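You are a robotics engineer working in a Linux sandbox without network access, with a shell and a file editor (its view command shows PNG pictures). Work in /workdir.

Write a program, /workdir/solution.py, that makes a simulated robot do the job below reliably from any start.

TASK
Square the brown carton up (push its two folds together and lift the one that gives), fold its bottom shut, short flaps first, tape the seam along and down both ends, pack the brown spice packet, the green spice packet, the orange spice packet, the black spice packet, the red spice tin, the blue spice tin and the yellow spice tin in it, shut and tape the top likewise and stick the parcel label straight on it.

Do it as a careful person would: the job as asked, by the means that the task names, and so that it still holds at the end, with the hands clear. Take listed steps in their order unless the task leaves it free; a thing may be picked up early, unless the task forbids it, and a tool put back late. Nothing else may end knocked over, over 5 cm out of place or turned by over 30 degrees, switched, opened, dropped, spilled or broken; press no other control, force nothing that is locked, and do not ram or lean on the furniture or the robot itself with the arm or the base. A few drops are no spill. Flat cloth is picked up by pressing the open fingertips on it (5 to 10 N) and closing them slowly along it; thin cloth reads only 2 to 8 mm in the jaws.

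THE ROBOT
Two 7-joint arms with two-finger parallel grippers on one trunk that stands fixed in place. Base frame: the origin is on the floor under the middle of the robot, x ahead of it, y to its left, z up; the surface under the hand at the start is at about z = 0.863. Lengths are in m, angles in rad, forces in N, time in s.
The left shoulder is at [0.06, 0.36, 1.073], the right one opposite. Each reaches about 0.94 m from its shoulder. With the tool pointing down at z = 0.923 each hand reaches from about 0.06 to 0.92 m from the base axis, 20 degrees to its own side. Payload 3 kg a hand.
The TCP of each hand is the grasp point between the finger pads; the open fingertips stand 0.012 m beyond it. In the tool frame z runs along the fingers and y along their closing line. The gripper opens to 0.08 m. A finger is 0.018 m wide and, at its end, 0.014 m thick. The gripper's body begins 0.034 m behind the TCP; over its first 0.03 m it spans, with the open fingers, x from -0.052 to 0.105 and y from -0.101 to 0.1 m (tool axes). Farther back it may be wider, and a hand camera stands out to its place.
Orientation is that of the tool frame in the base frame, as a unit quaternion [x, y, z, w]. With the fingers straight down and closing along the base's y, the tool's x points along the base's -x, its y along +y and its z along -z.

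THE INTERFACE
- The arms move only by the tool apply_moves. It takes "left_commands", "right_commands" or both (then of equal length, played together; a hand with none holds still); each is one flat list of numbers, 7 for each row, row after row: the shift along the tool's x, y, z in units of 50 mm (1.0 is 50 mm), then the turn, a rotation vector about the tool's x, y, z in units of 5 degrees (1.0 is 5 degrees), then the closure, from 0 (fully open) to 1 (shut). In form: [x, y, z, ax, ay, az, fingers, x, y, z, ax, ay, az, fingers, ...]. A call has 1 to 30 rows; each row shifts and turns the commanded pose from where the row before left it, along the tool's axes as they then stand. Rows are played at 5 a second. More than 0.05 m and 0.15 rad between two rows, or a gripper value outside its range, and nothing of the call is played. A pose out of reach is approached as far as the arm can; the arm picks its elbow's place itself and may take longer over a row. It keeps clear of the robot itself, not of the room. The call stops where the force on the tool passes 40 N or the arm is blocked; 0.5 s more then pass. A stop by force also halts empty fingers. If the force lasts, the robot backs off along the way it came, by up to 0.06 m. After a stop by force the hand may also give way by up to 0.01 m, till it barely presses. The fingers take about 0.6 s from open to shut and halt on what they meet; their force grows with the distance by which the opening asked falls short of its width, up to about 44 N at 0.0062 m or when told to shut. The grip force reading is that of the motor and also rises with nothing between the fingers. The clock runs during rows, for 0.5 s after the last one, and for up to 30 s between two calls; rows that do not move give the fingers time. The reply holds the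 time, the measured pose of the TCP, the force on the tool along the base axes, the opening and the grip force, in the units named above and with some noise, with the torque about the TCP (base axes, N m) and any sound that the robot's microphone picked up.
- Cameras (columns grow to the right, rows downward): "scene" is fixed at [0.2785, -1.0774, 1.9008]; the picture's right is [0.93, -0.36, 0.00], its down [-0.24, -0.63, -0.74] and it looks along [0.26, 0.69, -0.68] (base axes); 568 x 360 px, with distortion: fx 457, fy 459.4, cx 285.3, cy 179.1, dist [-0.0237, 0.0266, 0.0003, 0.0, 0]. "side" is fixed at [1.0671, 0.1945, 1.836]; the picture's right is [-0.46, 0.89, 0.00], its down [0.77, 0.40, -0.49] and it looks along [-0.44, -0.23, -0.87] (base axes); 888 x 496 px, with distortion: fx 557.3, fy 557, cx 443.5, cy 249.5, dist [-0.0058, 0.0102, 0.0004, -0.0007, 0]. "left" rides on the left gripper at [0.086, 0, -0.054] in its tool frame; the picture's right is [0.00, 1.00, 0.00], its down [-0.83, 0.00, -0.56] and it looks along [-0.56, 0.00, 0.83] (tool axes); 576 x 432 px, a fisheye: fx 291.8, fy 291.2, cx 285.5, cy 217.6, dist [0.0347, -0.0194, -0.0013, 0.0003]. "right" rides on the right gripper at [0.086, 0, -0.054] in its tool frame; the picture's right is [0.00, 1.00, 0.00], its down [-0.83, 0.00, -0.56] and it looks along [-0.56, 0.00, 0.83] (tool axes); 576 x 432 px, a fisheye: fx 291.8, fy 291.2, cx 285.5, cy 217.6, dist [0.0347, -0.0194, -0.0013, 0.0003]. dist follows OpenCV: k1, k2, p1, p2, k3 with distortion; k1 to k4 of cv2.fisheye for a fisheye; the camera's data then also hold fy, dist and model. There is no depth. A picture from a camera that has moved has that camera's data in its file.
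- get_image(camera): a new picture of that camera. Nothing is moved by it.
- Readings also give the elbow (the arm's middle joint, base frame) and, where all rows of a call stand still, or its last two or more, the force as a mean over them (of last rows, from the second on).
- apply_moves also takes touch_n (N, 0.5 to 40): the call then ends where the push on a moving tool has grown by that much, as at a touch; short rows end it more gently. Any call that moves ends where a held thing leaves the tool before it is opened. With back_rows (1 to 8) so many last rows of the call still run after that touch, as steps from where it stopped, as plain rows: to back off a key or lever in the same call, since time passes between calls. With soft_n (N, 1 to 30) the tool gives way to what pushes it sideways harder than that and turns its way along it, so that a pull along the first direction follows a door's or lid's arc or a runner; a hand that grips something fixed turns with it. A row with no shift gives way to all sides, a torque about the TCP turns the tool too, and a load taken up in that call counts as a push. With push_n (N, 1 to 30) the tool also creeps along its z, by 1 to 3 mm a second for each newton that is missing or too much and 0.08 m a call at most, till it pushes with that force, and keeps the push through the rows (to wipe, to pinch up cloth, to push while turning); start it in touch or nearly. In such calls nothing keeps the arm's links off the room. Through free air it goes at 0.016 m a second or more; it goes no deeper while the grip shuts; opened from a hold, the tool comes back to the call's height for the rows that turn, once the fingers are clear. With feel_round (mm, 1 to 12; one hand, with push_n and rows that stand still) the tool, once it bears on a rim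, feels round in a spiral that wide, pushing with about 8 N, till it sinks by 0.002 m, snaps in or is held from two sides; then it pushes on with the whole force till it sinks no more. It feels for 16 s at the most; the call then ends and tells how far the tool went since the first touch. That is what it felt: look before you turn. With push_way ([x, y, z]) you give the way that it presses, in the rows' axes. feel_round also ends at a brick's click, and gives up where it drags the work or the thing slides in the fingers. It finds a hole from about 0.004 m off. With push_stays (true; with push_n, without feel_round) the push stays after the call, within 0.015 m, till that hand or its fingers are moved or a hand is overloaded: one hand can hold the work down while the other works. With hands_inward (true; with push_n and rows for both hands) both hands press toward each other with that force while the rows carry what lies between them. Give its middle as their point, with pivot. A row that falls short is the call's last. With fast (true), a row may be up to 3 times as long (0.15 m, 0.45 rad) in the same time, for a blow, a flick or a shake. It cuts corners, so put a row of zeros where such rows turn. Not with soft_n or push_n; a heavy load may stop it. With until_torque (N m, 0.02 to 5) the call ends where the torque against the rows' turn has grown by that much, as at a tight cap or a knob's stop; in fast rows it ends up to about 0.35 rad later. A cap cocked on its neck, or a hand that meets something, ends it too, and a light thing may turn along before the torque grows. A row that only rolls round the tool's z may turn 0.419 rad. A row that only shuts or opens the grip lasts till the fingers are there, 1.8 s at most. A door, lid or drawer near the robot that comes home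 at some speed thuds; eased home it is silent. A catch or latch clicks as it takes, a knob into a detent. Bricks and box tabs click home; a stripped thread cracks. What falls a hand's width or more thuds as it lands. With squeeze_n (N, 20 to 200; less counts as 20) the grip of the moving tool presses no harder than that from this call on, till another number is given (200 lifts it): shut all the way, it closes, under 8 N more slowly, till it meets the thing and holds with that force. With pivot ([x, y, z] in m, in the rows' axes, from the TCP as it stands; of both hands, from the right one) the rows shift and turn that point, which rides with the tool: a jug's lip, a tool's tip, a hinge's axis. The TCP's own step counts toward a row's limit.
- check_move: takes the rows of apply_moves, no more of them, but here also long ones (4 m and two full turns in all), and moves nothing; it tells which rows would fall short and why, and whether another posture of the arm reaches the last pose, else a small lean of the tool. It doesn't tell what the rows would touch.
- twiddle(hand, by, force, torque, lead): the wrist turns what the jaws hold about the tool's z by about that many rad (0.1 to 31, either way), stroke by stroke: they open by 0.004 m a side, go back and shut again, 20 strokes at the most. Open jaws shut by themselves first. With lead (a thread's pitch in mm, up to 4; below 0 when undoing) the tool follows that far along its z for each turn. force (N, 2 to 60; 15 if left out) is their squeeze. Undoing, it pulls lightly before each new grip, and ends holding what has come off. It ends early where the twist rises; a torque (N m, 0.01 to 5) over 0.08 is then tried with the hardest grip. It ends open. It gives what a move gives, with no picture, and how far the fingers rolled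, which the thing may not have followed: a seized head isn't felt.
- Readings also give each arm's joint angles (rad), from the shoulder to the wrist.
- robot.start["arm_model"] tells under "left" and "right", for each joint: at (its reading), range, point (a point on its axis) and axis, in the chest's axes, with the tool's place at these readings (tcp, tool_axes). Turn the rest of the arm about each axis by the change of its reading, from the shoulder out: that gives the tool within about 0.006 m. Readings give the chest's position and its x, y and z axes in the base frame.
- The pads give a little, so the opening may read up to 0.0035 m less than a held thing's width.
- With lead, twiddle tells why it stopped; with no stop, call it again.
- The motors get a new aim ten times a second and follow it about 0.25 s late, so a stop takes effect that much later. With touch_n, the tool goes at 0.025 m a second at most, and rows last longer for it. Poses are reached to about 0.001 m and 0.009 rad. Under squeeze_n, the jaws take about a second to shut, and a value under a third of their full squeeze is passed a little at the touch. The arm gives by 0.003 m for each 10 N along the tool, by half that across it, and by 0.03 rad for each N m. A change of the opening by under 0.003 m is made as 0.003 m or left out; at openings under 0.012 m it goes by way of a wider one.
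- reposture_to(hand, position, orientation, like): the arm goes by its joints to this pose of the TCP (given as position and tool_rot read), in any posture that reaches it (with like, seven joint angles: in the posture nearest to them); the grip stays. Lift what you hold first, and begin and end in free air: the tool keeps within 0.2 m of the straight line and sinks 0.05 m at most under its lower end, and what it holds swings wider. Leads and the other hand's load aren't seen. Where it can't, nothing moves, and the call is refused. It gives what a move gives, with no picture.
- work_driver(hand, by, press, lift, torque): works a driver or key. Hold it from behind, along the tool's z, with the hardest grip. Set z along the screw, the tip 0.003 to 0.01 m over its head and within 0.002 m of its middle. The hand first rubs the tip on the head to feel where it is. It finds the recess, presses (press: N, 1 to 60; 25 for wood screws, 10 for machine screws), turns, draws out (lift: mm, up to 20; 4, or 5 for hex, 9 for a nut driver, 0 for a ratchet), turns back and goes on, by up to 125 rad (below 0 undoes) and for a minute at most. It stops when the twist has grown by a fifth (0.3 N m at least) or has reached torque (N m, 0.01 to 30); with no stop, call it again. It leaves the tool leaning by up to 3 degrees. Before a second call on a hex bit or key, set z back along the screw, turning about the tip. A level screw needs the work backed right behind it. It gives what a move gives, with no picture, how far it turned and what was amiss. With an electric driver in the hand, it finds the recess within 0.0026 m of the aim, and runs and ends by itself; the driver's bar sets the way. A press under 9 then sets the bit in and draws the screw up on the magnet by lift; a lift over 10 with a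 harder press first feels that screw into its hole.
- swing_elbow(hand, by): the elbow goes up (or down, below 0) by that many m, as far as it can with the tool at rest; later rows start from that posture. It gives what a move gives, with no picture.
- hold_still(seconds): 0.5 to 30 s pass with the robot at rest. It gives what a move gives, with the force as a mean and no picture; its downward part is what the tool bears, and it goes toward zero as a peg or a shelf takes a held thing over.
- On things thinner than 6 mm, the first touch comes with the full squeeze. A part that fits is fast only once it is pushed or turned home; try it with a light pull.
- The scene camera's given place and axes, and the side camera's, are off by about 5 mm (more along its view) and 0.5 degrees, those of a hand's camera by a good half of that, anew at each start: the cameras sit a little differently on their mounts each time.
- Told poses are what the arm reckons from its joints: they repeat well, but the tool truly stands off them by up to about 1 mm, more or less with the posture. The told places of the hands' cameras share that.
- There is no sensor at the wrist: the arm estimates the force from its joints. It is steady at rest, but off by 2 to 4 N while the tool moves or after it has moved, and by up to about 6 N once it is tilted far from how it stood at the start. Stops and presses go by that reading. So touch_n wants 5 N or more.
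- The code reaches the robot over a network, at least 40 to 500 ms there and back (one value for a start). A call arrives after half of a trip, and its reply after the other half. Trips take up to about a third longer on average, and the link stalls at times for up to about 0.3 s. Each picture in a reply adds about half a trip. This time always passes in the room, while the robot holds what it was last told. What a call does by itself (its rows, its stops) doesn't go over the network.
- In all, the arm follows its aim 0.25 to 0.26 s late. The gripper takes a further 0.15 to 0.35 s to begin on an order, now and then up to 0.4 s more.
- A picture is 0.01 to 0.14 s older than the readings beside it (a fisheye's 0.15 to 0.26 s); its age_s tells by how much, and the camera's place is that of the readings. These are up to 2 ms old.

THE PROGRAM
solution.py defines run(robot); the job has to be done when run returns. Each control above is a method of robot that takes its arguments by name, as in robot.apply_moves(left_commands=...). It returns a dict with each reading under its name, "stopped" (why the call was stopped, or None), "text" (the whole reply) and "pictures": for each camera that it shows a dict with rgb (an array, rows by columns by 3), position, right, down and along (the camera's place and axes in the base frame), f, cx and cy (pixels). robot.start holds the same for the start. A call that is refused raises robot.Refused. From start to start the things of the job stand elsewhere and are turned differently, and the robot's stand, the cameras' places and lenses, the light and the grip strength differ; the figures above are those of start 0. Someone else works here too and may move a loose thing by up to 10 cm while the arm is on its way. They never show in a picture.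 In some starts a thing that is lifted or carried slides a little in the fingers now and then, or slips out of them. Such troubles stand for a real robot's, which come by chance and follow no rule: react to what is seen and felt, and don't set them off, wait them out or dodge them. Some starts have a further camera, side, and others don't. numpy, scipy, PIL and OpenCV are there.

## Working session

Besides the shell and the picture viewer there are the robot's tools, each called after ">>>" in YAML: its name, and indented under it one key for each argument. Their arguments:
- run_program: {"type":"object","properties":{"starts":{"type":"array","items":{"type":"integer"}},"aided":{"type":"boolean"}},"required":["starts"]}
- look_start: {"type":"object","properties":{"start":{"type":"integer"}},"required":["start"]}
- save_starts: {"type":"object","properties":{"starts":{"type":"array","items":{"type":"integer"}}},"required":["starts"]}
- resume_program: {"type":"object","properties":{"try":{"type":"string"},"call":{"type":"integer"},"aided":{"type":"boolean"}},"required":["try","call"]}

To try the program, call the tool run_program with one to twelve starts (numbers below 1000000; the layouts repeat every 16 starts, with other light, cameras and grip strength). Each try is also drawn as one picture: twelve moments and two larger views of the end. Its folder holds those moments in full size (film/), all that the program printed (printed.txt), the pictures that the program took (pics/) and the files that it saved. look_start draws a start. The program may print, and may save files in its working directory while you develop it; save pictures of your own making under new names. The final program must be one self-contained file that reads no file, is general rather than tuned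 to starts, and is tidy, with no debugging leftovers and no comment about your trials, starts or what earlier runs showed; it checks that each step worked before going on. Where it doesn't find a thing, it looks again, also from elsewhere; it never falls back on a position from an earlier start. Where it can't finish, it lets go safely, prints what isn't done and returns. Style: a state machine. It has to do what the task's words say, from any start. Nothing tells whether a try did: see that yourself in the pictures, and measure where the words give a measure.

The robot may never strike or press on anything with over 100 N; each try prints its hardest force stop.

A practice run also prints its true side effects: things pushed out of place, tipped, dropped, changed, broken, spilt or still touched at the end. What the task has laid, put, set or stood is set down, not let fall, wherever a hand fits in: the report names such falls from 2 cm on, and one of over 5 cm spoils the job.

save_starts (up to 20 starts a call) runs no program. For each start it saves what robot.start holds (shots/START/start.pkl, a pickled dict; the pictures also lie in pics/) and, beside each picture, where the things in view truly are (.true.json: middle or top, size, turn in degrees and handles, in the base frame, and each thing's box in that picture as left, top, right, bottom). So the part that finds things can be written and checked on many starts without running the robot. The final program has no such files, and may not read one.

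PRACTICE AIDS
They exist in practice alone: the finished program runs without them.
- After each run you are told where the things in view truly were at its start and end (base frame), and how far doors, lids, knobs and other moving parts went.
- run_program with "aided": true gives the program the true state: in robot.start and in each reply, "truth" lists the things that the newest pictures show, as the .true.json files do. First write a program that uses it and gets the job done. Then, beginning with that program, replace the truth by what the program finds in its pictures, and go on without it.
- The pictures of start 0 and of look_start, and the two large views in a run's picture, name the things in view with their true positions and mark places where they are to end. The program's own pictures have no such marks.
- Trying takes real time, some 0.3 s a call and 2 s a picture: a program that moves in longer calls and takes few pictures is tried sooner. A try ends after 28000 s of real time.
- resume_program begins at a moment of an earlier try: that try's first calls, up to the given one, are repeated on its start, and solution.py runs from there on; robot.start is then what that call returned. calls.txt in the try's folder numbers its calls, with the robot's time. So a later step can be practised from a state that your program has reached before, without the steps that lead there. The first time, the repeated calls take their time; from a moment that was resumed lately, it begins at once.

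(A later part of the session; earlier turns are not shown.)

```bash
cd /workdir && cat dev/c_room.py
```

```text
# ---------------------------------------------------------------- room to move

# The bulk of a thing: upright boxes with rounded corners, as (x0, x1, y0, y1, top, radius) in its own axes.
BULK = {
    **{name: [(-0.035, 0.035, -0.022, 0.022, 0.038, 0)] for name in ITEMS[:4]},
    **{name: [(-0.024, 0.024, -0.024, 0.024, 0.039, 0.024)] for name in TINS},
    "gun": [(-0.067, 0.09, -0.012, 0.012, 0.044, 0), (0.0785, 0.1845, -0.026, 0.08, 0.055, 0.053),
            (0.16, 0.25, -0.046, 0.004, 0.056, 0.012)],
    "feeder": [(-0.028, 0.08, -0.059, 0.059, 0.076, 0), (-0.057, 0.057, -0.038, 0.038, 0.076, 0)],
    "leaflet": [(h / 2 - 0.02, 0.19, -0.21, 0.21, h, 0) for h in np.linspace(0.038, 0.266, 7)],
    "flat": [(-0.206, 0.206, -0.1355, 0.1355, 0.01, 0)],
    "open": [(-0.127, 0.127, -0.092, 0.092, 0.192, 0)],
}


def distance(points, bulk, pose):
    """From each point to a thing of that bulk and pose; below zero inside it. Poses may be given as arrays."""
    c, s = np.cos(np.radians(pose[2])), np.sin(np.radians(pose[2]))
    dx, dy = points[..., 0] - pose[0], points[..., 1] - pose[1]
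    x, y, least = c * dx + s * dy, c * dy - s * dx, np.inf
    for x0, x1, y0, y1, top, radius in bulk:
        u, v = abs(x - (x0 + x1) / 2) - (x1 - x0) / 2 + radius, abs(y - (y0 + y1) / 2) - (y1 - y0) / 2 + radius
        beside = np.hypot(np.maximum(u, 0), np.maximum(v, 0)) + np.minimum(np.maximum(u, v), 0) - radius
        least = np.minimum(least, np.maximum(beside, points[..., 2] - TABLE - top))
    return least


def lattice(x0, x1, y0, y1, z0, z1, step=0.018):
    sides = [np.linspace(a, b, math.ceil((b - a) / step) + 1) for a, b in ((x0, x1), (y0, y1), (z0, z1))]
    return np.array(list(itertools.product(*sides)))


@functools.cache
def outline(name):
    points = np.vstack([lattice(*part[:4], 0, 0, 0.006) for part in BULK[name]])
    return points[abs(distance(points, BULK[name], (0, 0, 0))) < 0.003]


def rim(name, pose):
    """Points round the foot of a thing."""
    return placed(outline(name), pose)


PALM = np.vstack([lattice(-0.013, 0.013, -0.1, 0.1, -0.034, -0.034), lattice(-0.021, 0.021, -0.1, 0.1, -0.105, -0.06),
                  lattice(-0.052, -0.052, -0.016, 0.016, -0.085, -0.041), lattice(0.075, 0.105, -0.015, 0.015, -0.085, -0.047),
                  *(drum(0, 0, 0.047, z, z - 0.025) for z in (-0.105, -0.155))])


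def hand_points(hand, p, R, opening):
    """Points on a hand and on the wrist's housing, which stands out toward the shoulder."""
    fingers = [(x, k * (opening / 2 + y), z) for x in (-0.009, 0.009) for k in (-1, 1)
               for y, z in ((0, 0.012), (0.014, 0.012), (0.019, -0.012), (0.026, -0.03))]
    back = R.T @ (SHOULDER[hand] - p)
    housing = placed(lattice(0.05, 0.13, -0.13, 0.13, -0.16, -0.16, 0.03), (0, 0, heading(back))) - TABLE * Z
    return p + np.vstack([fingers, PALM, housing]) @ R.T


def spare_reach(hand, p, R):
    """How much farther the arm could stretch from this pose; below zero where it can't take it."""
    wrist = p - 0.21 * R[:, 2] - SHOULDER[hand]
    along = wrist @ R[:, 2]
    stretch = math.hypot(np.linalg.norm(wrist - along * R[:, 2]) - 0.088, along)
    turned = split(hand, p, R)[6] - easy_yaw(hand, p)
    return 0.72 - stretch if stretch > 0.2 and abs(turned) < 153 else -1.0


def in_reach(hand, p, R):
    return spare_reach(hand, p, R) > 0.012


def reachable(hand, p, R):
    """This position, drawn toward the shoulder as far as it takes to reach it."""
    way = unit((SHOULDER[hand] - p) * [1, 1, 0])
    return next((p + back * way for back in np.arange(0, 0.3, 0.01) if in_reach(hand, p + back * way, R)), p)


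# Where the arms do each part of the work with ease, as the carton's pose.
STAND_AT, SHUT_AT, PACK_AT = (0.5, 0.0, 90.0), (0.538, 0.02, 176.0), (0.52, -0.05, 143.0)
TURNING = [(-0.158, 0.158, -0.158, 0.158, 1, 0.158)]
SQUARING = [(-0.212, 0.212, -0.142, 0.142, 1, 0), (-0.24, 0.24, -0.046, 0.046, 1, 0)]
FIXED = ("gun", "feeder", "leaflet")
LANE_OFFSET = 0.012
GUN_GRIP, GUN_TOOL, ROLLER = np.array([0.067, 0.0, 0.025]), down(0, 13), np.array([0.2355, -0.032, 0.029])
# For each way that the gun may lie: places along its handle, and heights, at which it can be slid.
HANDLE = {"gun": [(x, 0.047) for x in (0.055, 0.035, 0, -0.04)], "gun upside down": [(x, 0.04) for x in (0.035, 0, -0.04)],
          **dict.fromkeys(HUB_SIDE, [(-0.045, 0.021)])}
ROLL_TOP = {"gun": (0.1315, 0.027, 0.055), "gun upside down": (0.1315, -0.027, 0.057), **dict.fromkeys(HUB_SIDE, (0.11, 0, 0.106))}


def gun_in_the_open(yaw):
    """The tape gun's pose in the middle of the free space between the carton and the label's feeder."""
    return np.array([0.49 - 0.09 * cosd(yaw), -0.3 - 0.09 * sind(yaw), yaw])


class Room:
    """Where things stand on the table, and where that leaves space to work."""

    def __init__(self):
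        self.at, self.form, self.corner = {}, {}, None

    def items(self):
        return [name for name in ITEMS if name in self.at]

    def is_round(self, name):
        return name in TINS and self.form[name] != "on its side"

    def rise(self, name):
        """How much higher than usual an item's top is."""
        return {**RAISED, "on its end": 0.032}.get(self.form[name], 0)

    def astray(self):
        """An item that lies on another or stands on its end, if there is one."""
        return next(filter(self.rise, self.items()), None)

    def is_under(self, name, others):
        """Whether one of the other items has fallen onto this one's place."""
        return name in self.items() and any(self.form[other] in RAISED and math.dist(self.at[other][:2], self.at[name][:2]) < 0.055
                                            for other in others)

    def on_table(self, points):
        """How far points lie within the table's near and left edges."""
        return -distance(points, [(0, 2, -2, 0, 1, 0)], self.corner)

    def region(self, name, form, unknown):
        """The cells of the table in which a thing can lie that way, leaving aside the `unknown` things."""
        x, y, within = AREA[..., 0], AREA[..., 1], self.on_table(AREA)
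        if form in RAISED:
            return np.any([distance(AREA, BULK[other], self.at[other]) < 0.035 for other in self.items() if other != name], axis=0)
        if name not in ITEMS:
            return (within > 0.04) & (x > (0.6 if name == "leaflet" else 0)) & (y < (-0.2 if name == "feeder" else 1))
        free = [distance(AREA, BULK[other], self.at[other]) > 0.01
                for other in (*FIXED, "open", *ITEMS) if other in self.at and other not in unknown]
        return np.all([within > 0.005, x < 1.02, y > -0.3, *free], axis=0)

    def clearance(self, points, **changes):
        """How near some points come to any thing; `changes` gives other poses for things, or None to leave them out."""
        return min(distance(points, BULK[name], pose).min() for name, pose in {**self.at, **changes}.items() if pose is not None)

    def space_for(self, p, R, opening, hand="left", **changes):
        """A hand's clearance as it comes along its fingers to this pose, or what is left of the arm's reach if that is less."""
        spare = min(spare_reach(hand, p - back * R[:, 2], R) for back in (0, 0.08))
        if spare < 0:
            return spare
        points = np.vstack([hand_points(hand, p - back * R[:, 2], R, opening) for back in (0, 0.03)])
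        return min(self.clearance(points, **changes), 2 * (points[:, 2].min() - TABLE), spare)

    def grasp(self, name, pose, for_packing, **changes):
        """The left hand's best pose and opening for taking an item, or None."""
        tin, best = self.is_round(name), (-np.inf, None)
        if for_packing:
            ways = itertools.product(range(0, 360, 15 if tin else 180), (0,), (0,), (0 if tin else LANE_OFFSET,))
        else:
            ways = itertools.product(range(0, 360, 15) if tin else (0, 25, 90, 155, 180, 205, 270, 335),
                                     sorted(range(-50, 51, 10), key=abs), (0, 10, -10),
                                     (0,) if name in TINS or self.form[name] == "on its end" else (0, 0.02, -0.02, 0.028, -0.028))
        for twist, pitch, roll, offset in ways:
            R, askew = down(pose[2] + twist, pitch) @ turn(X, roll), 0 if tin else abs(wrap(twist, 0, 180))
            opening = 0.066 if tin else 0.08 if askew else 0.062
            height = self.rise(name) + (0.031 if for_packing or abs(pitch) > 40 else 0.026)
            p = placed((0, 0, height), pose) - offset * turn(Z, pose[2] + twist) @ X
            effort = abs(pitch) / 3000 + abs(roll) / 1000 + abs(offset) / 4 + (0.012 if askew else 0)
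            effort += abs(wrap(pose[2] + twist - easy_yaw("left", p))) / 50000
            if 0.016 - effort > best[0] and not (askew and offset) and (in_reach("left", p, R) or not for_packing):
                space = self.space_for(p, R, opening, **{name: None, **changes})
                if space > 0.004 and min(space, 0.016) - effort > best[0]:
                    best = min(space, 0.016) - effort, (p, R, opening)
        return best[1]

    def is_free(self, name, path):
        """Whether the left hand can carry that item through these poses."""
        keys = [split("left", *pose) for pose in path]
        return all(self.space_for(*join(key), 0.05, **{name: None}) > 0.003 for a, b in zip(keys, keys[1:]) for key in np.linspace(a, b, 7))

    def first_to_shift(self, name):
        """The item itself, unless one is astray or a neighbour is all that keeps the hand from it."""
        name = self.astray() or name
        others = [other for other in self.items() if other != name]
        if self.grasp(name, self.at[name], False):
            return name
        grasp = self.grasp(name, self.at[name], False, **dict.fromkeys(others))
        if grasp is None:
            return name
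        return min(others, key=lambda other: distance(hand_points("left", *grasp), BULK[other], self.at[other]).min())

    def pressing(self, hand, name, top):
        """Poses with the shut fingertips on that point of a thing, the best first."""
        tips, poses = block(-0.009, 0.009, -0.014, 0.014, 0.012, 0.012), []
        for yaw, pitch, roll in itertools.product(range(0, 360, 20), (-14, 0, 14), range(-40, 41, 10)):
            R = down(yaw, pitch) @ turn(X, roll)
            corners = tips @ R.T
            p = placed(top, self.at[name]) - corners[corners[:, 2] < corners[:, 2].min() + 0.001].mean(0)
            if (space := self.space_for(p, R, 0, hand, **{name: None})) > 0.004:
                poses.append((min(space, 0.02) - (abs(roll) + abs(pitch)) / 1e4, p, R))
        return [pose[1:] for pose in sorted(poses, key=lambda pose: -pose[0])]

    def dragging(self, name):
        """For an item that can't be grasped: a pose with the shut fingertips on its top, and a shift after which it can be."""
        pose, poses = self.at[name], self.pressing("left", name, (0, 0, 0.039 + self.rise(name)))[:10]
        for length, way in itertools.product((0.09, 0.05), heading([0.55, 0.3] - pose[:2]) + np.array([0, 25, -25, 50, -50, 75, -75])):
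            steps = np.linspace(0.3, 1, 4)[:, None] * length * (turn(Z, way) @ X)
            free = all(self.clearance(rim(name, pose + step), **{name: None}) > 0.003 for step in steps)
            if free and self.grasp(name, pose + steps[-1], False):
                for p, R in poses:
                    if all(self.space_for(p + step, R, 0, **{name: None}) > 0.002 for step in steps):
                        return p, R, steps[-1]
        return None

    def making_way(self, name):
        """A pose of the open carton that leaves the hand clearly more room at this item, or None."""
        start, rims = self.at["open"], {other: rim(other, pose) for other, pose in self.at.items() if other != "open"}
        best = (distance(rims[name], BULK["open"], start).min() + 0.015, None)
        for shift in itertools.product(np.arange(-0.08, 0.081, 0.01), np.arange(-0.08, 0.081, 0.01), (-15, 0, 15)):
            path = np.linspace(start, np.add(PACK_AT, shift), 6)
            gain = min(distance(rims[name], BULK["open"], path[-1]).min(), 0.085) - 0.1 * np.linalg.norm((path[-1] - start) * [1, 1, 0.002])
            if gain > best[0] and self.on_table(rim("open", path[-1])).min() > 0.02:
                gaps = [distance(points[:, None], BULK["open"], path.T).min(0) for points in rims.values()]
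                if all(gap.min() > min(gap[0], 0.01) - 0.002 for gap in gaps):
                    best = gain, path[-1]
        return best[1]

    @staticmethod
    def leeway(points, path):
        """How far some points keep from the flat carton on this path, and from the work that follows."""
        turning = min(distance(points, TURNING, at).min() for at in (STAND_AT, SHUT_AT, PACK_AT))
        if path is None:
            return turning
        return min(turning, distance(points, SQUARING, path[-1]).min(), distance(points[:, None], BULK["flat"], path.T).min() - 0.008)

    def parking(self, name, grasp, path):
        """A pose out of the way at which an item so grasped can be set down and later taken up, and the hand's pose for it.

        One that stood on its end is set down leaning past its balance."""
        old, drop, spots = self.at[name], RAISED.get(self.form[name], 0), []
        held = grasp[1] @ turn(Y, -45 * (self.form[name] == "on its end"))
        for x, y, yaw in itertools.product(np.arange(0.29, 0.74, 0.02), np.arange(0.11, 0.52, 0.02),
                                           (0,) if self.is_round(name) else (0, 45, 90, 135)):
            points = rim(name, (x, y, yaw))
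            space = min(self.clearance(points, **{name: None, "flat": None}), self.leeway(points, path) + 0.02, self.on_table(points).min())
            if space > 0.015 and self.leeway(points, path) > 0.008 and math.dist((x, y), old[:2]) > 0.04:
                spots.append((min(space, 0.045) - 0.02 * math.dist((x, y), old[:2]), (x, y, yaw)))
        for _, (x, y, yaw) in sorted(spots, reverse=True):
            if self.grasp(name, (x, y, yaw), True, open=self.at.get("open", PACK_AT), flat=None):
                for twist in sorted(wrap(yaw - old[2] + np.arange(0, 360, 30 if self.is_round(name) else 180)), key=abs):
                    p, R = turn(Z, twist) @ (grasp[0] - [*old[:2], drop]) + [x, y, 0], turn(Z, twist) @ held
                    outward = R[:, 2] @ unit((p - SHOULDER["left"]) * [1, 1, 0])
                    if outward < 0.55 and self.space_for(p, R, grasp[2], **{name: None}) > 0.008:
                        return np.array([x, y, yaw]), p, R
        return None

    def can_take_gun(self, pose, space=0.003):
        hands = [hand_points("right", placed(GUN_GRIP + ahead * X, pose), turn(Z, pose[2]) @ GUN_TOOL, 0.05)
                 for ahead in (-0.015, -0.005, 0.005)]
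        return self.clearance(np.vstack(hands), gun=None, open=None) > space

    def gun_stand(self, home):
        """The pose nearest to the tape gun's own at which the right hand has room to take it."""
        shifts = sorted(itertools.product(np.arange(-0.1, 0.05, 0.01), np.arange(-0.1, 0.1, 0.01), (0,)), key=np.linalg.norm)
        return next((pose for pose in home + shifts if all(self.can_take_gun(pose + 0.006 * k * Y, 0.008) for k in (-1, 0, 1))
                     and self.clearance(rim("gun", pose), gun=None) > 0.005 and self.leeway(rim("gun", pose), None) > 0), home)

    def gun_rim(self, pose):
        return placed(outline("gun") * [1, -1 if self.form["gun"] == "gun upside down" else 1, 1], pose)

    def gun_slide(self, goal):
        """The right hand's poses for sliding the tape gun there by its handle, if that can be done. Wide turns are made in the open."""
        start = self.at["gun"]
        yaws = np.linspace(start[2], wrap(goal[2], start[2]), 8)
        turning = [gun_in_the_open(yaw) for yaw in yaws] if np.ptp(yaws) > 25 else []
        poses, best = [*turning, (*goal[:2], yaws[-1])], (-np.inf, None)
        poses = [*np.linspace(start, poses[0], 5, endpoint=False), *poses]
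        if min(distance(self.gun_rim(pose), BULK["open"], self.at["open"]).min() for pose in poses[1:]) < 0:
            return None
        for (x, height), twist in itertools.product(HANDLE[self.form["gun"]], (0, 180)):
            steps = [(placed((x, 0, height), pose), down(pose[2] + twist)) for pose in poses]
            spaces = [self.clearance(hand_points("right", *step, 0.05), gun=None) for step in steps]
            free = np.cumprod([in_reach("right", *step) and space > -0.002 for step, space in zip(steps, spaces)])
            if free[5]:
                best = max(best, (min(*spaces, 0.004) + 0.01 * free.mean() + x / 100, steps[:free.sum()]), key=lambda b: b[0])
        return best[1]

    def gun_dragging(self):
        """A pose with the right hand's shut fingertips on the tape gun's roll, and a shift that takes it toward the open."""
        pose, top, best = self.at["gun"], ROLL_TOP[self.form["gun"]], (-np.inf, None)
        way = placed((0.54, -0.32, top[2]), (0, 0, 0)) - placed(top, pose)
        for length, angle in itertools.product((0.04, 0.1, 0.17, 0.24), range(-90, 91, 15)):
            steps = np.linspace(0.2, 1, 5)[:, None] * length * (turn(Z, angle) @ unit(way))
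            rims = [self.gun_rim(pose + step) for step in steps]
            rubbing = sum(max(0.01 - self.clearance(points, gun=None), 0) for points in rims)
            gain = -np.linalg.norm(way - steps[-1]) - 3 * rubbing + 3 * min(self.on_table(rims[-1]).min(), 0)
            best = max(best, (gain, steps), key=lambda b: b[0])
        for p, R in self.pressing("right", "gun", top):
            if all(self.space_for(p + step, R, 0, "right", gun=None) > 0.002 for step in best[1]):
                return p, R, best[1][-1]
        return None

    def righting_place(self):
        """The pose in the open, turned no more than it need be, at which the fallen tape gun can be laid the right way up."""
        yaw = self.at["gun"][2]
        if self.form["gun"] in HUB_SIDE:
            poses = [gun_in_the_open(yaw + twist) for twist in sorted(range(-180, 180, 10), key=abs)]
            return next((pose for pose in poses if all(self.gun_tipping(pose + twist * Z) for twist in (-10, 0, 10))), poses[0])
        return gun_in_the_open(wrap(0, yaw, 180))

    def gun_tipping(self, pose):
        """The right hand's poses for tipping the tape gun by its roll onto its plate, if there is room for that."""
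        k = HUB_SIDE[self.form["gun"]]
        edge, top = placed((0.11, -k * 0.027, 0), pose), placed((0.11, 0, 0.095), pose)
        turns = [turn(turn(Z, pose[2]) @ X, k * angle) for angle in range(0, 51, 10)]
        steps = [(edge + Q @ (top - edge), Q @ down(pose[2])) for Q in turns]
        steps.append((steps[-1][0] - 0.08 * steps[-1][1][:, 2], steps[-1][1]))
        fall = placed(lattice(0.05, 0.24, -0.19, 0, 0.02, 0.02) * [1, k, 1], pose)
        points = np.vstack([fall, *(hand_points("right", *step, 0.08) for step in steps)])
        free = min(self.clearance(points, gun=None), self.on_table(fall).min()) > 0.005
        return steps if free and all(in_reach("right", *step) for step in steps) else None

    def squaring_room(self, pose):
        """The least space between the fixed things and the carton or the right hand while it is squared there."""
        e = turn(Z, pose[2]) @ X
        hands = [hand_points("right", placed((x, 0, 0.015), pose), turn(np.cross(Z, e), -6) @ tool(-Z, e), 0.05) for x in (0.205, 0.226)]
        return min(distance(np.vstack([*hands, rim("flat", pose)]), BULK[name], self.at[name]).min() for name in FIXED)

    def ready(self, pose):
        """Whether the flat carton can be squared where it lies."""
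        return 0.575 < pose[0] < 0.64 and -0.12 < pose[1] < 0.1 and -109 < pose[2] < -78 and self.squaring_room(pose) > 0.006

    def slide_path(self):
        """The flat carton's way to a pose at which it can be squared, clear of the fixed things and of most items."""
        start, t = self.at["flat"], np.linspace(0, 1, 15)[:, None]
        if self.ready(start):
            return start[None]
        fixed = np.vstack([rim(name, self.at[name]) for name in FIXED])[::2, None]
        rims = [rim(name, self.at[name])[::2] for name in self.items()]
        wanted = np.minimum(distance(fixed, BULK["flat"], start).min() - 0.002 + 0.08 * t[:, 0], 0.018)
        best = (np.inf, None)
        for goal in itertools.product((0.59, 0.61, 0.625), np.arange(-0.1, 0.09, 0.02), (-103, -94, -85)):
            if self.squaring_room(goal) > 0.016:
                lost = [self.leeway(r, np.array([goal])) < 0.008 for r in rims]
                for bow in itertools.product((0, -0.03, 0.03, -0.06), (0, 0.03, -0.03, 0.06), (0,)):
                    path = start + (goal - start) * np.hstack([t, t, t * t * (3 - 2 * t)]) + np.sin(np.pi * t) ** 0.7 * bow
                    cost = 3 * np.linalg.norm(np.diff(path * [1, 1, 0.002], axis=0), axis=1).sum() + abs(goal[1])
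                    if cost + sum(lost) < best[0] and (distance(fixed, BULK["flat"], path.T).min(0) >= wanted).all():
                        cost += sum(gone or self.leeway(r, path) < 0.008 for r, gone in zip(rims, lost))
                        best = min(best, (cost, path), key=lambda b: b[0])
        return best[1]
```

```bash
cd /workdir && sed -n 1,330p dev/d_job.py
```

```text
# ---------------------------------------------------------------- poses of the hands at the carton

# The height of the upper long creases: bottom up on the open top flaps, and upright on the shut bottom.
CREASE = {"bottom": 0.187, "top": 0.103}


class Box:
    """The standing carton. Its seam runs along d, toward the left hand's end; s points to the left hand's side."""

    def __init__(self, pose, height):
        self.pose, self.height = np.array(pose, float), height
        self.d = turn(Z, pose[2]) @ X
        self.s = np.cross(self.d, Z)

    def at(self, along, across, up):
        """A point measured from the middle of the opening."""
        return placed((along, -across, self.height + up), self.pose)

    def stands_at(self, goal, slack=1.5):
        return math.dist(self.pose[:2], goal[:2]) < 0.01 * slack and abs(self.pose[2] - goal[2]) < 3 * slack

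    def pinch(self, k, up):
        """Fingers astride the upper edge of a short flap. Each hand keeps to its own side, so that the arms don't meet."""
        return self.at(k * HALF_L, k * 0.02, FLAP - 0.004 + up), tool(-Z * cosd(10) - k * self.s * sind(10), k * self.s)

    def short_flap(self, k, inside, up):
        """Open hand at one end, with its inner fingertip that far inside the wall and over the crease."""
        tilt = 0 if k > 0 else np.interp(up, [0.05, 0.1], [0, 14])
        R = tool(-Z * cosd(tilt) + k * self.d * sind(tilt), k * self.s)
        inward = R[:, 1] * np.sign(R[:, 1] @ (-k * self.d))
        return self.at(k * (HALF_L - inside), 0, up - 0.0035) - 0.047 * inward - 0.012 * R[:, 2], R, 0.08

    def long_flap(self, k, inside, up, along=0.0):
        """Open hand at one side, with both fingertips that far inside the wall and over the crease."""
        R = tool(-Z * cosd(30) - k * self.s * sind(30), k * self.s)
        return self.at(along, k * (HALF_W - inside), up) - R @ [-0.009, 0, 0.012], R, 0.08

    def corner(self, k, end, gap, up):
        """Open fingers astride an upright edge, that far from its two walls."""
        outward = unit(end * self.d + k * self.s)
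        return self.at(end * 0.1215, k * HALF_W, up + 0.012) + (1.414 * gap - 0.031) * outward, tool(-Z, outward), 0.08

    def astride(self, up, opening):
        """One fingertip on each long flap, near the left hand's end of the seam."""
        R = tool(-Z * cosd(20) - self.d * sind(20), self.d)
        return self.at(0.075, 0, up) - R @ [0.009, 0, 0.012], R, opening

    def roller(self, along, up, lean, across=0.0):
        """The hand that has the gun's roller there, with the handle leading by `lean`."""
        ex, ey = -Z * cosd(lean) - self.d * sind(lean), -self.d * cosd(lean) + Z * sind(lean)
        G = np.column_stack([ex, ey, np.cross(ex, ey)])
        return self.at(along, across, up) + G @ (GUN_GRIP - ROLLER), G @ GUN_TOOL

    def gun_aside(self, along, height):
        """The hand on the right of the carton, that high over the table, with the gun on its edge and level."""
        return self.at(along, -0.27, height - self.height), self.roller(0, 0, 90)[1]

    def ends(self):
        """Places from which each hand's camera sees one end wall and the top."""
        return {h: (self.at(0.225 * k, 0.2 * k, 0.15), self.pose[2] + 35 + 90 * k, 45) for h, k in SIDE.items()}

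    def tape_seen(self, near, far):
        """Every 2 cm up one end, along the seam and down the other: how much stronger, redder or glossier it is than beside it."""
        def gain(view, along, up):
            across = np.array([[self.at(along, s, up) for s in row]
                               for row in ((-0.012, -0.004, 0.004, 0.012), (-0.05, -0.04, 0.04, 0.05))])
            on, beside = view.sample(view.saturation + np.log(view.value + 0.02) / 2 - view.hue / 80, across).mean(1)
            return np.nan_to_num(on - beside)
        return ([gain(far, -0.1235, up) for up in (-0.03, -0.012)] + [gain(near, 0.1235, up) for up in (-0.012, -0.03)]
                + [max(gain(view, along, 0.003) for view in (far, near)) for along in np.linspace(-0.11, 0.11, 12)])

    def flank(self, k, gap, height, roll, tilt):
        """Open fingertips against a long wall, at that height over the table."""
        R = tool(-k * self.s, turn(self.s, roll) @ -Z) @ turn(Y, tilt)
        return self.at(0, k * (0.089 + gap + 0.009 * abs(sind(tilt))), height - self.height) - 0.012 * R[:, 2], R, 0.08

    def inside(self, lane, along, height):
        """The hand within the carton, in one of the two lanes that its camera leaves it. Leaning gets it farther along."""
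        tilt = np.interp(along, [-0.022, -0.016, 0.016, 0.028], [-4, 0, 0, 15])
        return self.at(along, lane * 0.027, height - self.height), tool(-Z * cosd(tilt) + self.d * sind(tilt), -lane * self.s)


def camera_pose(eye, yaw, pitch):
    """The hand's pose for a camera at `eye` whose clear view is centred that far from straight down."""
    R = down(yaw, pitch - 20)
    return eye - R @ [0.086, 0, -0.054], R


def above(hand, p, R, height):
    """The pose at that height over the table that is nearest to this one."""
    return reachable(hand, np.array([*p[:2], TABLE + height]), R), R


def eased(R):
    """These axes with 25 degrees of lean at most: a hand in line with its forearm would spin the wrist as it travels."""
    lean = math.degrees(math.acos(min(-R[2, 2], 1)))
    return turn(np.cross(R[:, 2], -Z), lean - 25) @ R if lean > 25 else R


def pinching(tip, way, pitch):
    """A hand whose fingertips meet there, one over the other, pointing along `way` and down."""
    R = tool(way * cosd(pitch) - Z * sind(pitch), np.cross(way, Z))
    return tip - 0.012 * R[:, 2], R


# ---------------------------------------------------------------- the job

TASK = ("square the carton up", "fold the bottom shut", "tape the bottom", *(f"pack the {name} item" for name in ITEMS),
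        "fold the top shut", "tape the top", "stick the label on straight", "see that the tape gun is in its place")
MOST_ATTEMPTS, MOST_VISITS = 12, 36
# Places of the cameras, each as (eye, yaw, pitch).
LOOKOUTS = [
    {"left": ((0.40, 0.24, 1.33), 0, 3), "right": ((0.40, -0.28, 1.33), 0, 3)},
    {"left": ((0.62, 0.20, 1.29), 0, 22), "right": ((0.58, -0.40, 1.29), 0, 16)},
    {"left": ((0.55, 0.36, 1.29), -100, 11), "right": ((0.55, -0.42, 1.29), 100, 11)},
    {"left": ((0.72, 0.42, 1.25), -60, 12), "right": ((0.50, -0.58, 1.27), 20, 20)},
]
BESIDE = {"left": ((0.53, 0.31, 1.33), -90, 42), "right": ((0.53, -0.31, 1.33), 90, 42)}
# The agreement from which a shape counts as seen.
SEEN = 0.14
# The tape gun is heavy, so it travels low, by way of this place over the bare table.
GATE = np.array([0.5, -0.32, TABLE + 0.11])
# The places in each lane in turn: the end that an item goes to, and how far from the middle its inner side is pushed.
SLOTS = {1: [(-1, 0.07), (1, 0.073), (1, 0.029)], -1: [(-1, 0.066), (1, 0.066)]}


class Job:
    """The state machine. Each state is a method that returns the next state's name, or raises Trouble."""

    def __init__(self, robot):
        self.robot, self.arms, self.room = robot, Arms(robot), Room()
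        self.state, self.side, self.attempt = "survey", "bottom", 0
        self.done, self.packed, self.lifted = set(), set(), set()
        self.mounts, self.views, self.doubted = dict.fromkeys(HANDS, np.zeros(6)), [], {}
        self.path = self.tube = self.box = self.gun_home = self.put_back = None
        self.slots = {lane: list(slots) for lane, slots in SLOTS.items()}

    def run(self):
        visits = collections.Counter()
        while self.state != "done":
            step = self.state, self.side, len(self.packed)
            visits[step] += 1
            if self.attempt >= MOST_ATTEMPTS or visits[step] > MOST_VISITS:
                break
            try:
                self.state, self.attempt = getattr(self, self.state)(), 0
            except (Trouble, self.robot.Refused) as trouble:
                print(f"{self.state}: {trouble}")
                self.attempt += 1
                self.let_go()
        if left_over := [step for step in TASK if step not in self.done]:
            print("Not done: " + "; ".join(left_over) + ".")

    def let_go(self):
        """Sets down what the hands hold, and draws them clear."""
        arms = self.arms

        def back_off(hand):
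            p, R = arms.aim[hand]
            back = p - 0.04 * R[:, 2]
            arms.move(**{hand: [(None, None, min(arms.opening(hand) + 0.015, 0.08))] * 3 + [(back,)]}, speed=0.06)

        def rise(hand):
            p, R = arms.aim[hand]
            arms.move(**{hand: [above(hand, p, R, max(p[2] - TABLE, 0.28))]})

        def untangle(hand):
            p = arms.aim[hand][0]
            if arms.at_joint_end(hand):
                arms.reposture(hand, *above(hand, p, down(easy_yaw(hand, p)), 0.35))

        def attempt(action, *hands):
            arms.aim = {h: arms.pose(h) for h in HANDS}
            with contextlib.suppress(Trouble, self.robot.Refused):
                action(*hands)

        for action in (self.put_back, self.put_back, arms.lower):
            if arms.loaded:
                attempt(action)
        arms.loaded = ()
        for action, hand in itertools.product((back_off, rise, untangle), HANDS):
            attempt(action, hand)

    def both(self, path, **options):
        return self.arms.move(**{h: path(k) for h, k in SIDE.items()}, **options)

    # ------------------------------------------------------------ looking

    def view(self, hand):
        picture = self.robot.get_image(camera=hand)["pictures"][hand]
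        return View(picture, hand, self.arms.opening(hand), self.mounts[hand])

    def look(self, places):
        self.arms.travel(**{h: [(*camera_pose(*place), 0.08)] for h, place in places.items()})
        views = [self.view(h) for h in places]
        for h in places:
            self.arms.unwind(h)
        return views

    def find(self, views, names, least=SEEN):
        """Notes where these things are, and returns those that the views don't show.

        Of two items that fit one place, the likelier has it. One that another has fallen onto need not show."""
        room, missing = self.room, list(names)
        for view in views:
            view.screen = room.at.get("open")

        def best_fit(name):
            return likeliest(views, name, [(form, parts, room.region(name, form, missing)) for form, parts in forms(name).items()
                                           if form == name or name in self.lifted])

        for group in ([name for name in names if name not in ITEMS], [name for name in names if name in ITEMS]):
            for name, (pose, score, form) in sorted({name: best_fit(name) for name in group}.items(), key=lambda fit: -fit[1][1]):
                known = [other for other in room.items() if other not in missing]
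                if room.is_under(name, known):
                    missing.remove(name)
                    continue
                if any(math.dist(pose[:2], room.at[other][:2]) < 0.03 for other in known):
                    pose, score, form = best_fit(name)
                if score > least * (1 if name in ITEMS else 1.3):
                    room.at[name], room.form[name] = pose, form
                    missing.remove(name)
        return missing

    def find_again(self, hand, names):
        """Looks for these things with one hand's camera, and at last with the other's too. Repeated trouble calls for more views."""
        self.views = views = []
        for places in [{hand: places[hand]} for places in LOOKOUTS] + LOOKOUTS[:2]:
            views += self.look(places)
            if len(views) >= (4 if self.attempt > 1 else 2) and not (names := self.find(views, names)):
                return
        raise Trouble("can't find: " + ", ".join(names))

    def confirm(self, hand, name, within, least=1.7 * SEEN):
        """Measures a thing anew from where the hand is.

        Glare can hide it from close by, so its place stands once it has been doubted and then found there again from afar."""
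        known = self.room.at[name]
        pose, score = refine([self.view(hand)], forms(name)[self.room.form[name]], known)
        if score > least and math.dist(pose[:2], known[:2]) < within:
            return pose
        if name in self.doubted and math.dist(self.doubted[name][:2], known[:2]) < 0.01:
            return known
        self.doubted[name] = known
        raise Trouble(f"not where it was: {name}")

    def find_carton(self, shapes, near, first=BESIDE):
        """The pose of the carton and the key of the shape that fits it best."""
        self.views = views = []
        for places in (first, LOOKOUTS[0]):
            views += self.look(places)
            fits = [(*refine(views, shape, np.array(near, float), 0.03), key) for key, shape in shapes.items()]
            if max(fit[1] for fit in fits) < 2 * SEEN:
                where = np.linalg.norm(AREA[..., :2] - near[:2], axis=-1) < 0.2
                fits += [(*search(views, shape, near[2] + np.arange(-81, 91, 9), where), key) for key, shape in shapes.items()]
            pose, score, key = max(fits, key=lambda fit: fit[1])
            if score > 1.5 * SEEN:
                return pose, key
        raise Trouble("can't find the carton")

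    def find_box(self, *angles, first=BESIDE):
        """Measures the standing carton anew, and returns the one of these angles that its long flaps are nearest to."""
        height = CREASE[self.side]
        pose, angle = self.find_carton({angle: standing(height, angle) for angle in angles}, np.array([*self.box.pose, 0]), first)
        self.box, self.room.at["open"] = Box(pose[:3], height), pose[:3]
        return angle

    def survey(self):
        """Measures the cameras' mounts, the table and all things on it."""
        room, views = self.room, []
        for places in LOOKOUTS:
            views += self.look(places)
            if len(views) < 6:
                continue
            self.mounts = find_mounts(views)
            room.corner = table_corner(views)
            missing = self.find(views, ("flat", *FIXED, *ITEMS))
            if not missing:
                room.at["flat"], self.gun_home = slotted_end(views, room.at["flat"]), room.at["gun"]
                return "clear"
        raise Trouble("can't find: " + ", ".join(missing))

    # ------------------------------------------------------------ handling items

    def pick(self, name, for_packing):
        """Takes an item up with the left hand, and returns the grasp."""
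        arms, room = self.arms, self.room
        p, R, opening = room.grasp(name, room.at[name], for_packing)
        if arms.aim["left"][0][2] < TABLE + 0.28:
            arms.move(left=[above("left", *arms.aim["left"], 0.3)])
        arms.unwind("left")
        arms.travel(left=[(*above("left", p - 0.1 * R[:, 2], R, 0.25), opening), (p - 0.08 * R[:, 2],)])
        arms.raise_elbow("left")
        pose = self.confirm("left", name, 0.025)
        twist = turn(Z, 0 if room.is_round(name) else wrap(pose[2] - room.at[name][2], 0, 180))
        p, R = twist @ (p - [*room.at[name][:2], 0]) + [*pose[:2], 0], twist @ R
        room.at[name] = np.array([*pose[:2], room.at[name][2] + heading(twist @ X)])
        arms.aim["left"] = arms.pose("left")
        arms.move(left=[(p - 0.07 * R[:, 2], R), (p - 0.04 * R[:, 2],)])
        if arms.move(left=[(p,)], touch_n=8):
            raise Trouble(f"the hand met something on its way to the {name} item")
        if not self.attempt:  # In the hand's shadow an item may not show at all.
            self.confirm("left", name, 0.015, 0.7 * SEEN)
        arms.shut("left", newtons=20)
        arms.check_grip("left", 0.03)
        self.lifted.add(name)
        arms.loaded, self.put_back = ("left",), functools.partial(self.set_down, p, R, opening)
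        arms.move(left=[(p - 0.08 * R[:, 2],)], speed=0.08)
        return p, R, opening

    def set_down(self, p, R, opening):
        """Carries the held item to that pose of the hand."""
        arms, (start, held) = self.arms, self.arms.aim["left"]
        arms.check_grip("left", 0.03)
        height = p[2] - TABLE + (0.224 if "open" in self.room.at else np.interp(R[2, 2], [-0.9, -0.6], [0.079, 0.1]))
        hover = p - 0.08 * R[:, 2]
        way = [(start, held), (0.3 * start + 0.7 * hover, eased(held)), (hover, eased(R)), (hover, R)]
        arms.travel(left=[*(above("left", *pose, height) for pose in way), (hover,), (p - 0.03 * R[:, 2],)])
        arms.move(left=[(p + 0.001 * Z,)], touch_n=8)
        arms.loaded = ()
        arms.move(left=[(None, None, opening)] * 4 + [(hover,), above("left", hover, R, 0.25)])

    def park(self, name, path=None):
        """Sets an item out of the way, or first shifts whatever keeps the hand from it."""
        room = self.room
        name = room.first_to_shift(name)
        grasp = room.grasp(name, room.at[name], False)
        if grasp and room.parking(name, grasp, path):
```

```bash
cd /workdir && sed -n 560,800p dev/d_job.py; cat /tmp/t.py
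```

```text
            self.lay_tape()
            self.return_gun()
            if not self.taped():
                raise Trouble("the tape has gaps")
        self.done.add(f"tape the {self.side}")
        return "flip" if self.side == "bottom" else "label"

    def push_back(self):
        """Slides the shut carton back to its working place by two opposite corners."""
        self.find_box(50, 90)
        arms, start = self.arms, self.box
        end = 1 if start.pose[2] < SHUT_AT[2] else -1

        def holding(t, gap, up):
            box = Box(start.pose + t * (SHUT_AT - start.pose), start.height)
            return {h: box.corner(k, k * end, gap, up) for h, k in SIDE.items()}

        arms.travel(**{h: [step] for h, step in holding(0, 0.01, 0.1).items()})
        arms.trim(*HANDS)
        if arms.sweep(holding, [(0, 0.01, 0.1), (0, 0.01, 0.005), (0, 0.01, -0.018)], touch_n=15):
            raise Trouble("a finger came down on the carton")
        arms.sweep(holding, [(0, 0.01, -0.018), (0, 0.001, -0.018), (1, 0.001, -0.018), (1, 0.01, -0.018), (1, 0.01, 0.1)],
                   speed=0.05, spin=0.3)
        self.box = Box(SHUT_AT, start.height)
        self.find_box(50, 90)
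        if not self.box.stands_at(SHUT_AT):
            raise Trouble("the carton is not at its working place")

    def taped(self):
        return self.find_box(50, 90, first=self.box.ends()) == 90 and min(self.box.tape_seen(*self.views[:2])) > 0.06

    def gun_grasp(self, back=0.0):
        pose = self.room.at["gun"]
        return placed(GUN_GRIP - back * X, pose), turn(Z, pose[2]) @ GUN_TOOL

    def bring_gun(self, goal, fits=lambda pose: True):
        """Sees to it that the tape gun lies near that pose, the right way up."""
        room = self.room
        for _ in range(10):
            self.find_again("right", ["gun"])
            pose, form = room.at["gun"], room.form["gun"]
            wanted = goal if form == "gun" else room.righting_place()
            there = math.dist(pose[:2], wanted[:2]) < 0.025 and abs(wrap(pose[2] - wanted[2])) < 12
            if form in HUB_SIDE and (steps := room.gun_tipping(pose)):
                self.tip_gun(steps)
            elif form == "gun upside down" and there:
                self.turn_gun_over()
            elif form == "gun" and there and fits(pose):
                return
            elif steps := room.gun_slide(wanted):
                self.slide_gun(steps)
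            else:
                self.find(self.views, ["leaflet"])
                self.drag("right", "gun", room.gun_dragging())
        raise Trouble("can't get the tape gun to its place")

    def grip_gun(self, p, R, opening, newtons):
        arms = self.arms
        arms.travel(right=[(*above("right", p, R, 0.3), opening), (p + 0.1 * Z,), (p + 0.04 * Z,)])
        arms.trim("right")
        if arms.move(right=[(p,)], touch_n=8):
            raise Trouble("the hand met something on its way to the tape gun")
        arms.shut("right", newtons=newtons)
        arms.check_grip("right", 0.015)

    def slide_gun(self, steps):
        """Shifts the gun by the top of its handle, with the hand's body high enough to pass over the label's feeder."""
        self.grip_gun(*steps[0], 0.05, 200)
        self.arms.move(right=steps, speed=0.04, spin=0.3)
        self.arms.move(right=[(None, None, 0.05)] * 3 + [(steps[-1][0] + 0.2 * Z,)])

    def tip_gun(self, steps):
        """Leans the gun past its balance, and draws the open fingers out from under it."""
        arms, (p, R) = self.arms, steps[-1]
        self.grip_gun(*steps[0], 0.08, 20)
        arms.move(right=steps[:-1], speed=0.04, spin=0.3)
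        arms.move(right=[(None, None, 0.08)] * 3 + [(p,)], speed=0.03)
        arms.move(right=[(reachable("right", p + 0.2 * Z, R),)])

    def turn_gun_over(self):
        """Lets the gun hang from the end of its handle, and lays it down to the other side."""
        arms, pose = self.arms, self.room.at["gun"]
        p, (x, y, _) = placed((-0.047, 0, 0.022), pose), gun_in_the_open(0)

        def hanging(ahead, height, pitch):
            return {"right": (np.array([x - 0.047 + ahead, y, TABLE + height]), down(0, pitch))}

        self.grip_gun(p, down(pose[2] + 180), 0.05, 20)
        arms.move(right=[(p + 0.31 * Z,)], speed=0.08)
        arms.travel(right=[hanging(0.3, 0.33, 0)["right"]], speed=0.12, spin=0.5)
        arms.sweep(hanging, [(0.3, 0.33, 0), (0.28, 0.32, 40), (0.21, 0.28, 40), (0.13, 0.23, 30), (0.05, 0.14, 15),
                             (0.01, 0.06, 0), (0, 0.031, 0)], speed=0.06, spin=0.4)
        arms.move(right=[(None, None, 0.05)] * 3 + [hanging(0, 0.25, 0)["right"]])

    def hold_flaps(self):
        arms, box = self.arms, self.box
        arms.travel(left=[box.astride(0.1, 0.075)])
        arms.move(left=[box.astride(*key) for key in ((0.05, 0.075), (0.035, 0.055), (0.02, 0.04), (-0.002, 0.04))], speed=0.05)
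        arms.press_down("left", 14)

    def take_gun(self):
        """Grips the handle with one finger up against the roll, which braces the gun in the jaws."""
        arms, (p, R) = self.arms, self.gun_grasp(0.015)
        arms.travel(right=[(p + 0.3 * Z, R, 0.05), (p + 0.15 * Z,)])
        self.room.at["gun"] = self.confirm("right", "gun", 0.02)
        p, R = self.gun_grasp(0.015)
        arms.move(right=[(p + 0.06 * Z, R)])
        arms.trim("right")
        self.confirm("right", "gun", 0.008)
        if arms.move(right=[(p,)], touch_n=8):
            raise Trouble("the hand met something on its way to the tape gun")
        p, R = self.gun_grasp(-0.005)
        arms.move(right=[(None, None, 0.028)] * 3 + [(p,), (), ()], speed=0.02)
        arms.shut("right")
        if not 0.018 < arms.opening("right") < 0.025:
            raise Trouble("the tape gun is not in the fingers")
        arms.loaded, self.put_back = ("right",), self.return_gun
        self.lifted.add("gun")
        arms.move(right=[(p + 0.03 * Z,), (p + 0.1 * Z,)], speed=0.1)

    def gun_has_slid(self):
        """Whether the hand's camera sees past the end of the red handle, which fills the top of its picture in a proper grip."""
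        red, green, _ = self.view("right").picture["rgb"][:60, 260:340].mean((0, 1))
        return green > 0.8 * red + 10

    def lay_tape(self):
        """Up one end, along the seam and down the other end, while the left hand holds the flaps."""
        arms, box = self.arms, self.box

        def roll(keys, **options):
            arms.sweep(lambda along, up, lean: {"right": box.roller(along, up, lean)}, keys, **options)

        arms.travel(right=[(GATE,), box.roller(-0.155, 0.11 - box.height, 10, -0.18),
                           box.roller(-0.155, -0.05, -5), box.roller(-0.15, -0.06, -5)])
        if self.gun_has_slid():
            raise Trouble("the tape gun has slid in the fingers")
        arms.trim("right")
        arms.heard, grip = "", arms.last["right_grip_force"]  # In a weak grip the gun yields, so it is pressed on deeper.
        for n, wall in enumerate(np.interp(grip, [22, 34], [-0.12, -0.126]) + np.array([0, 0.004, 0.008])):
            dabs = [(along, up, -5) for up in np.linspace(-0.058, -0.006, 6) for along in (-0.128, wall, wall)]
            roll([(-0.15, 0.005, -5)] * (n > 0) + [(-0.15, -0.06, -5), *dabs, (-0.127, 0.008, -5)], speed=0.05)
            if "rip" in arms.heard:
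                break
        up = 0.018
        roll([(-0.127, 0.008, -5), (-0.127, up, 0)] + [(-0.113, up, 22)] * 4)
        free, push = arms.force("right")[2], 0
        while push < 6.5:
            up -= min(8 - push, 6) * 0.00022
            if up < 0.003:
                raise Trouble("the roller does not bear on the carton")
            roll([(-0.113, up, 22)] * 3)
            push = arms.force("right")[2] - free
        roll([(-0.113, up, 22), (-0.045, up, 22)], speed=0.05)
        arms.move(left=[box.astride(0.02, 0.04), *(box.long_flap(1, 0.04, *key) for key in ((0.035, 0.07), (0.02, 0.03), (0.006, 0.03)))],
                  speed=0.1)
        arms.raise_elbow("left")
        arms.press_down("left", 18)
        roll([(-0.045, up, 22), (-0.045, up - 0.002, 40), (-0.045, up - 0.006, 56)])
        roll([(-0.045, up - 0.006, 56), (0.112, up - 0.006, 56)], speed=0.05)
        roll([(0.112, up - 0.006, 56), (0.122, up - 0.002, 56), (0.13, 0.014, 56), (0.142, 0.01, 56), (0.143, -0.008, 56)], speed=0.04)
        arms.heard, wall = "", np.interp(grip, [21, 28, 34], [0.123, 0.127, 0.1285])
        roll([(0.143, -0.008, 56), (wall, -0.006, 56), (wall, -0.006, 56), (wall, -0.06, 56)], speed=0.04)
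        for deeper in wall - np.array([0.005, 0.009]):
            if "rip" not in arms.heard:
                dabs = [(along, up, 56) for up in np.linspace(-0.006, -0.06, 6) for along in (0.135, deeper, deeper)]
                roll([(wall, -0.06, 56), (0.143, -0.06, 56), (0.143, -0.008, 56), *dabs, (wall, -0.06, 56)], speed=0.05)
        roll([(wall, -0.06, 56), (0.15, -0.06, 56), (0.16, 0.06, 56)], speed=0.1)
        arms.move(left=[box.long_flap(1, 0.04, 0.03, 0.03), box.long_flap(1, -0.08, 0.11, 0.03)])
        arms.travel(right=[box.roller(0.15, 0.08, 70), box.gun_aside(0.08, 0.22 + box.height / 3), box.gun_aside(0.06, 0.165)])

    def return_gun(self):
        """Lays the gun where it was taken from. One that has slid in the fingers would trail, so it is laid down in the open."""
        arms = self.arms
        arms.check_grip("right", 0.015)
        if slid := self.gun_has_slid():
            self.room.at["gun"] = (GATE - GUN_GRIP) * [1, 1, 0]
        start, (p, R) = arms.aim["right"][0], self.gun_grasp()
        if start[1] > -0.2:
            arms.move(right=[(start + 0.08 * Z,)], speed=0.08)
            arms.unwind("right")
            arms.travel(right=[self.box.gun_aside(0.05, 0.35)])
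        arms.travel(right=[(GATE, R), (p + 0.1 * Z,), (p + 0.06 * Z,)])
        arms.trim("right")
        arms.move(right=[(p + 0.001 * Z,)], touch_n=12)
        arms.loaded = ()
        arms.move(right=[(None, None, 0.04)] * 3 + [self.gun_grasp(0.012), (p + 0.1 * Z,), (p + 0.3 * Z,)])
        if slid:
            raise Trouble("the tape gun has slid in the fingers")

    def flip(self):
        """Turns the carton over between the fingertips, which hold it only while they stand nearly square on its walls."""
        if self.attempt:
            self.find_box(90 if self.side == "bottom" else 0)
        if self.side == "top":
            return "place"
        arms, start = self.arms, self.box

        def holding(gap, height, roll, tilt):
            box = Box(start.pose - 0.015 * start.s * roll / 180, start.height)
            return {h: box.flank(k, gap, height, roll, tilt) for h, k in SIDE.items()}

        arms.travel(**{h: [step] for h, step in holding(0.07, 0.27, 0, 90).items()})
        arms.sweep(holding, [(0.07, 0.27, 0, 90), (0.05, 0.18, 0, 35), (0.015, 0.137, 0, 14)])
        arms.trim(*HANDS)
        arms.sweep(holding, [(0.015, 0.137, 0, 14), (0.005, 0.127, 0, 14), (-0.004, 0.127, 0, 14)], speed=0.03)
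        if (arms.force("left") - arms.force("right")) @ start.s < 8:
            raise Trouble("the hands do not bear on the carton")
        arms.loaded, self.put_back = HANDS, arms.lower
        arms.sweep(holding, [(-0.004, 0.127, 0, 14), (-0.004, 0.19, 0, 0)], speed=0.06, spin=0.4)
        arms.sweep(holding, [(-0.004, 0.19, 0, 0), (-0.004, 0.19, 180, 0)], spin=0.5)
        self.side = "top"
        arms.sweep(holding, [(-0.004, 0.19, 180, 0), (-0.004, 0.1, 180, -14), (-0.004, 0.078, 180, -14)], speed=0.06, spin=0.4)
        arms.sweep(holding, [(-0.004, 0.078, 180, -14), (-0.004, 0.063, 180, -14)], speed=0.02)
        arms.loaded = ()
        arms.sweep(holding, [(-0.004, 0.063, 180, -14), (0.008, 0.066, 180, -14), (0.03, 0.11, 180, -22),
                             (0.07, 0.2, 180, -30), (0.09, 0.28, 160, -70)], speed=0.1)
        self.find_box(0)
        return "place"

    # ------------------------------------------------------------ packing

    def pack(self):
        """Brings the next item into the middle of a lane: packets into the left one, tins into the right one.

        It travels low and comes in over the left wall, so that it stays on the table if it slips."""
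        if len(self.packed) == len(ITEMS):
            return "place"
        arms, room, name = self.arms, self.room, ITEMS[len(self.packed)]
        lane = -1 if name in TINS else 1
        stray = self.fallen_in(name, lane) if self.attempt and name in self.lifted else None
        if self.attempt:
            self.find_box(0)
        if stray is not None:
            along, across = (placed((0, 0, 0), stray) - self.box.at(0, 0, 0)) @ np.column_stack([self.box.d, self.box.s])
            lane, along = -lane if lane * across < -0.012 else lane, np.clip(along, -0.016, 0.016)
            return self.stow(name, lane, along, *self.regrip(lane, along))
        if self.attempt or not self.packed:
            self.find_again("left", ITEMS[len(self.packed):])
        in_place = self.box.stands_at(PACK_AT, 2.5)
        if room.astray() or not room.grasp(name, room.at[name], True, open=self.box.pose if in_place else PACK_AT):
            self.park(name)
exec(open('/workdir/dev/fv.py').read()); exec(open('/tmp/st.txt').read())
class Rb: start={h+k:v for h in HANDS for k,v in (('_opening',0.08),('_position',[0,0,0]),('_tool_rot',[0,1,0,0]))}
job=restored(Rb); room=job.room; room.at['open']=np.array([0.539,0.02,176.]); job.lifted={'gun'}
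for names in (['552_right','554_right'],['552_right','554_right','557_right','559_right'],['552_right','554_right','557_right','559_right','561_left','562_right']):
    vs=fviews('121_start110',names)
    for v in vs: v.remount(job.mounts[v.hand])
    print(job.find(vs,['gun']),room.at['gun'],room.form['gun'],agreement(vs,forms('gun')[room.form['gun']],room.at['gun']))
top=ROLL_TOP[room.form['gun']]; print(placed(top,room.at['gun']),[len(room.pressing(h,'gun',top)) for h in HANDS], room.gun_dragging())
vs=fviews('121_start110',['554_right','561_left','549_left','562_right'])
for v in vs: v.remount(job.mounts[v.hand])
ims=[draw(v,forms('gun')[room.form['gun']],room.at['gun']) for v in vs[:3]]+[draw(v,like='red') for v in vs[:3]]
sheet(ims,3,0.9)
```

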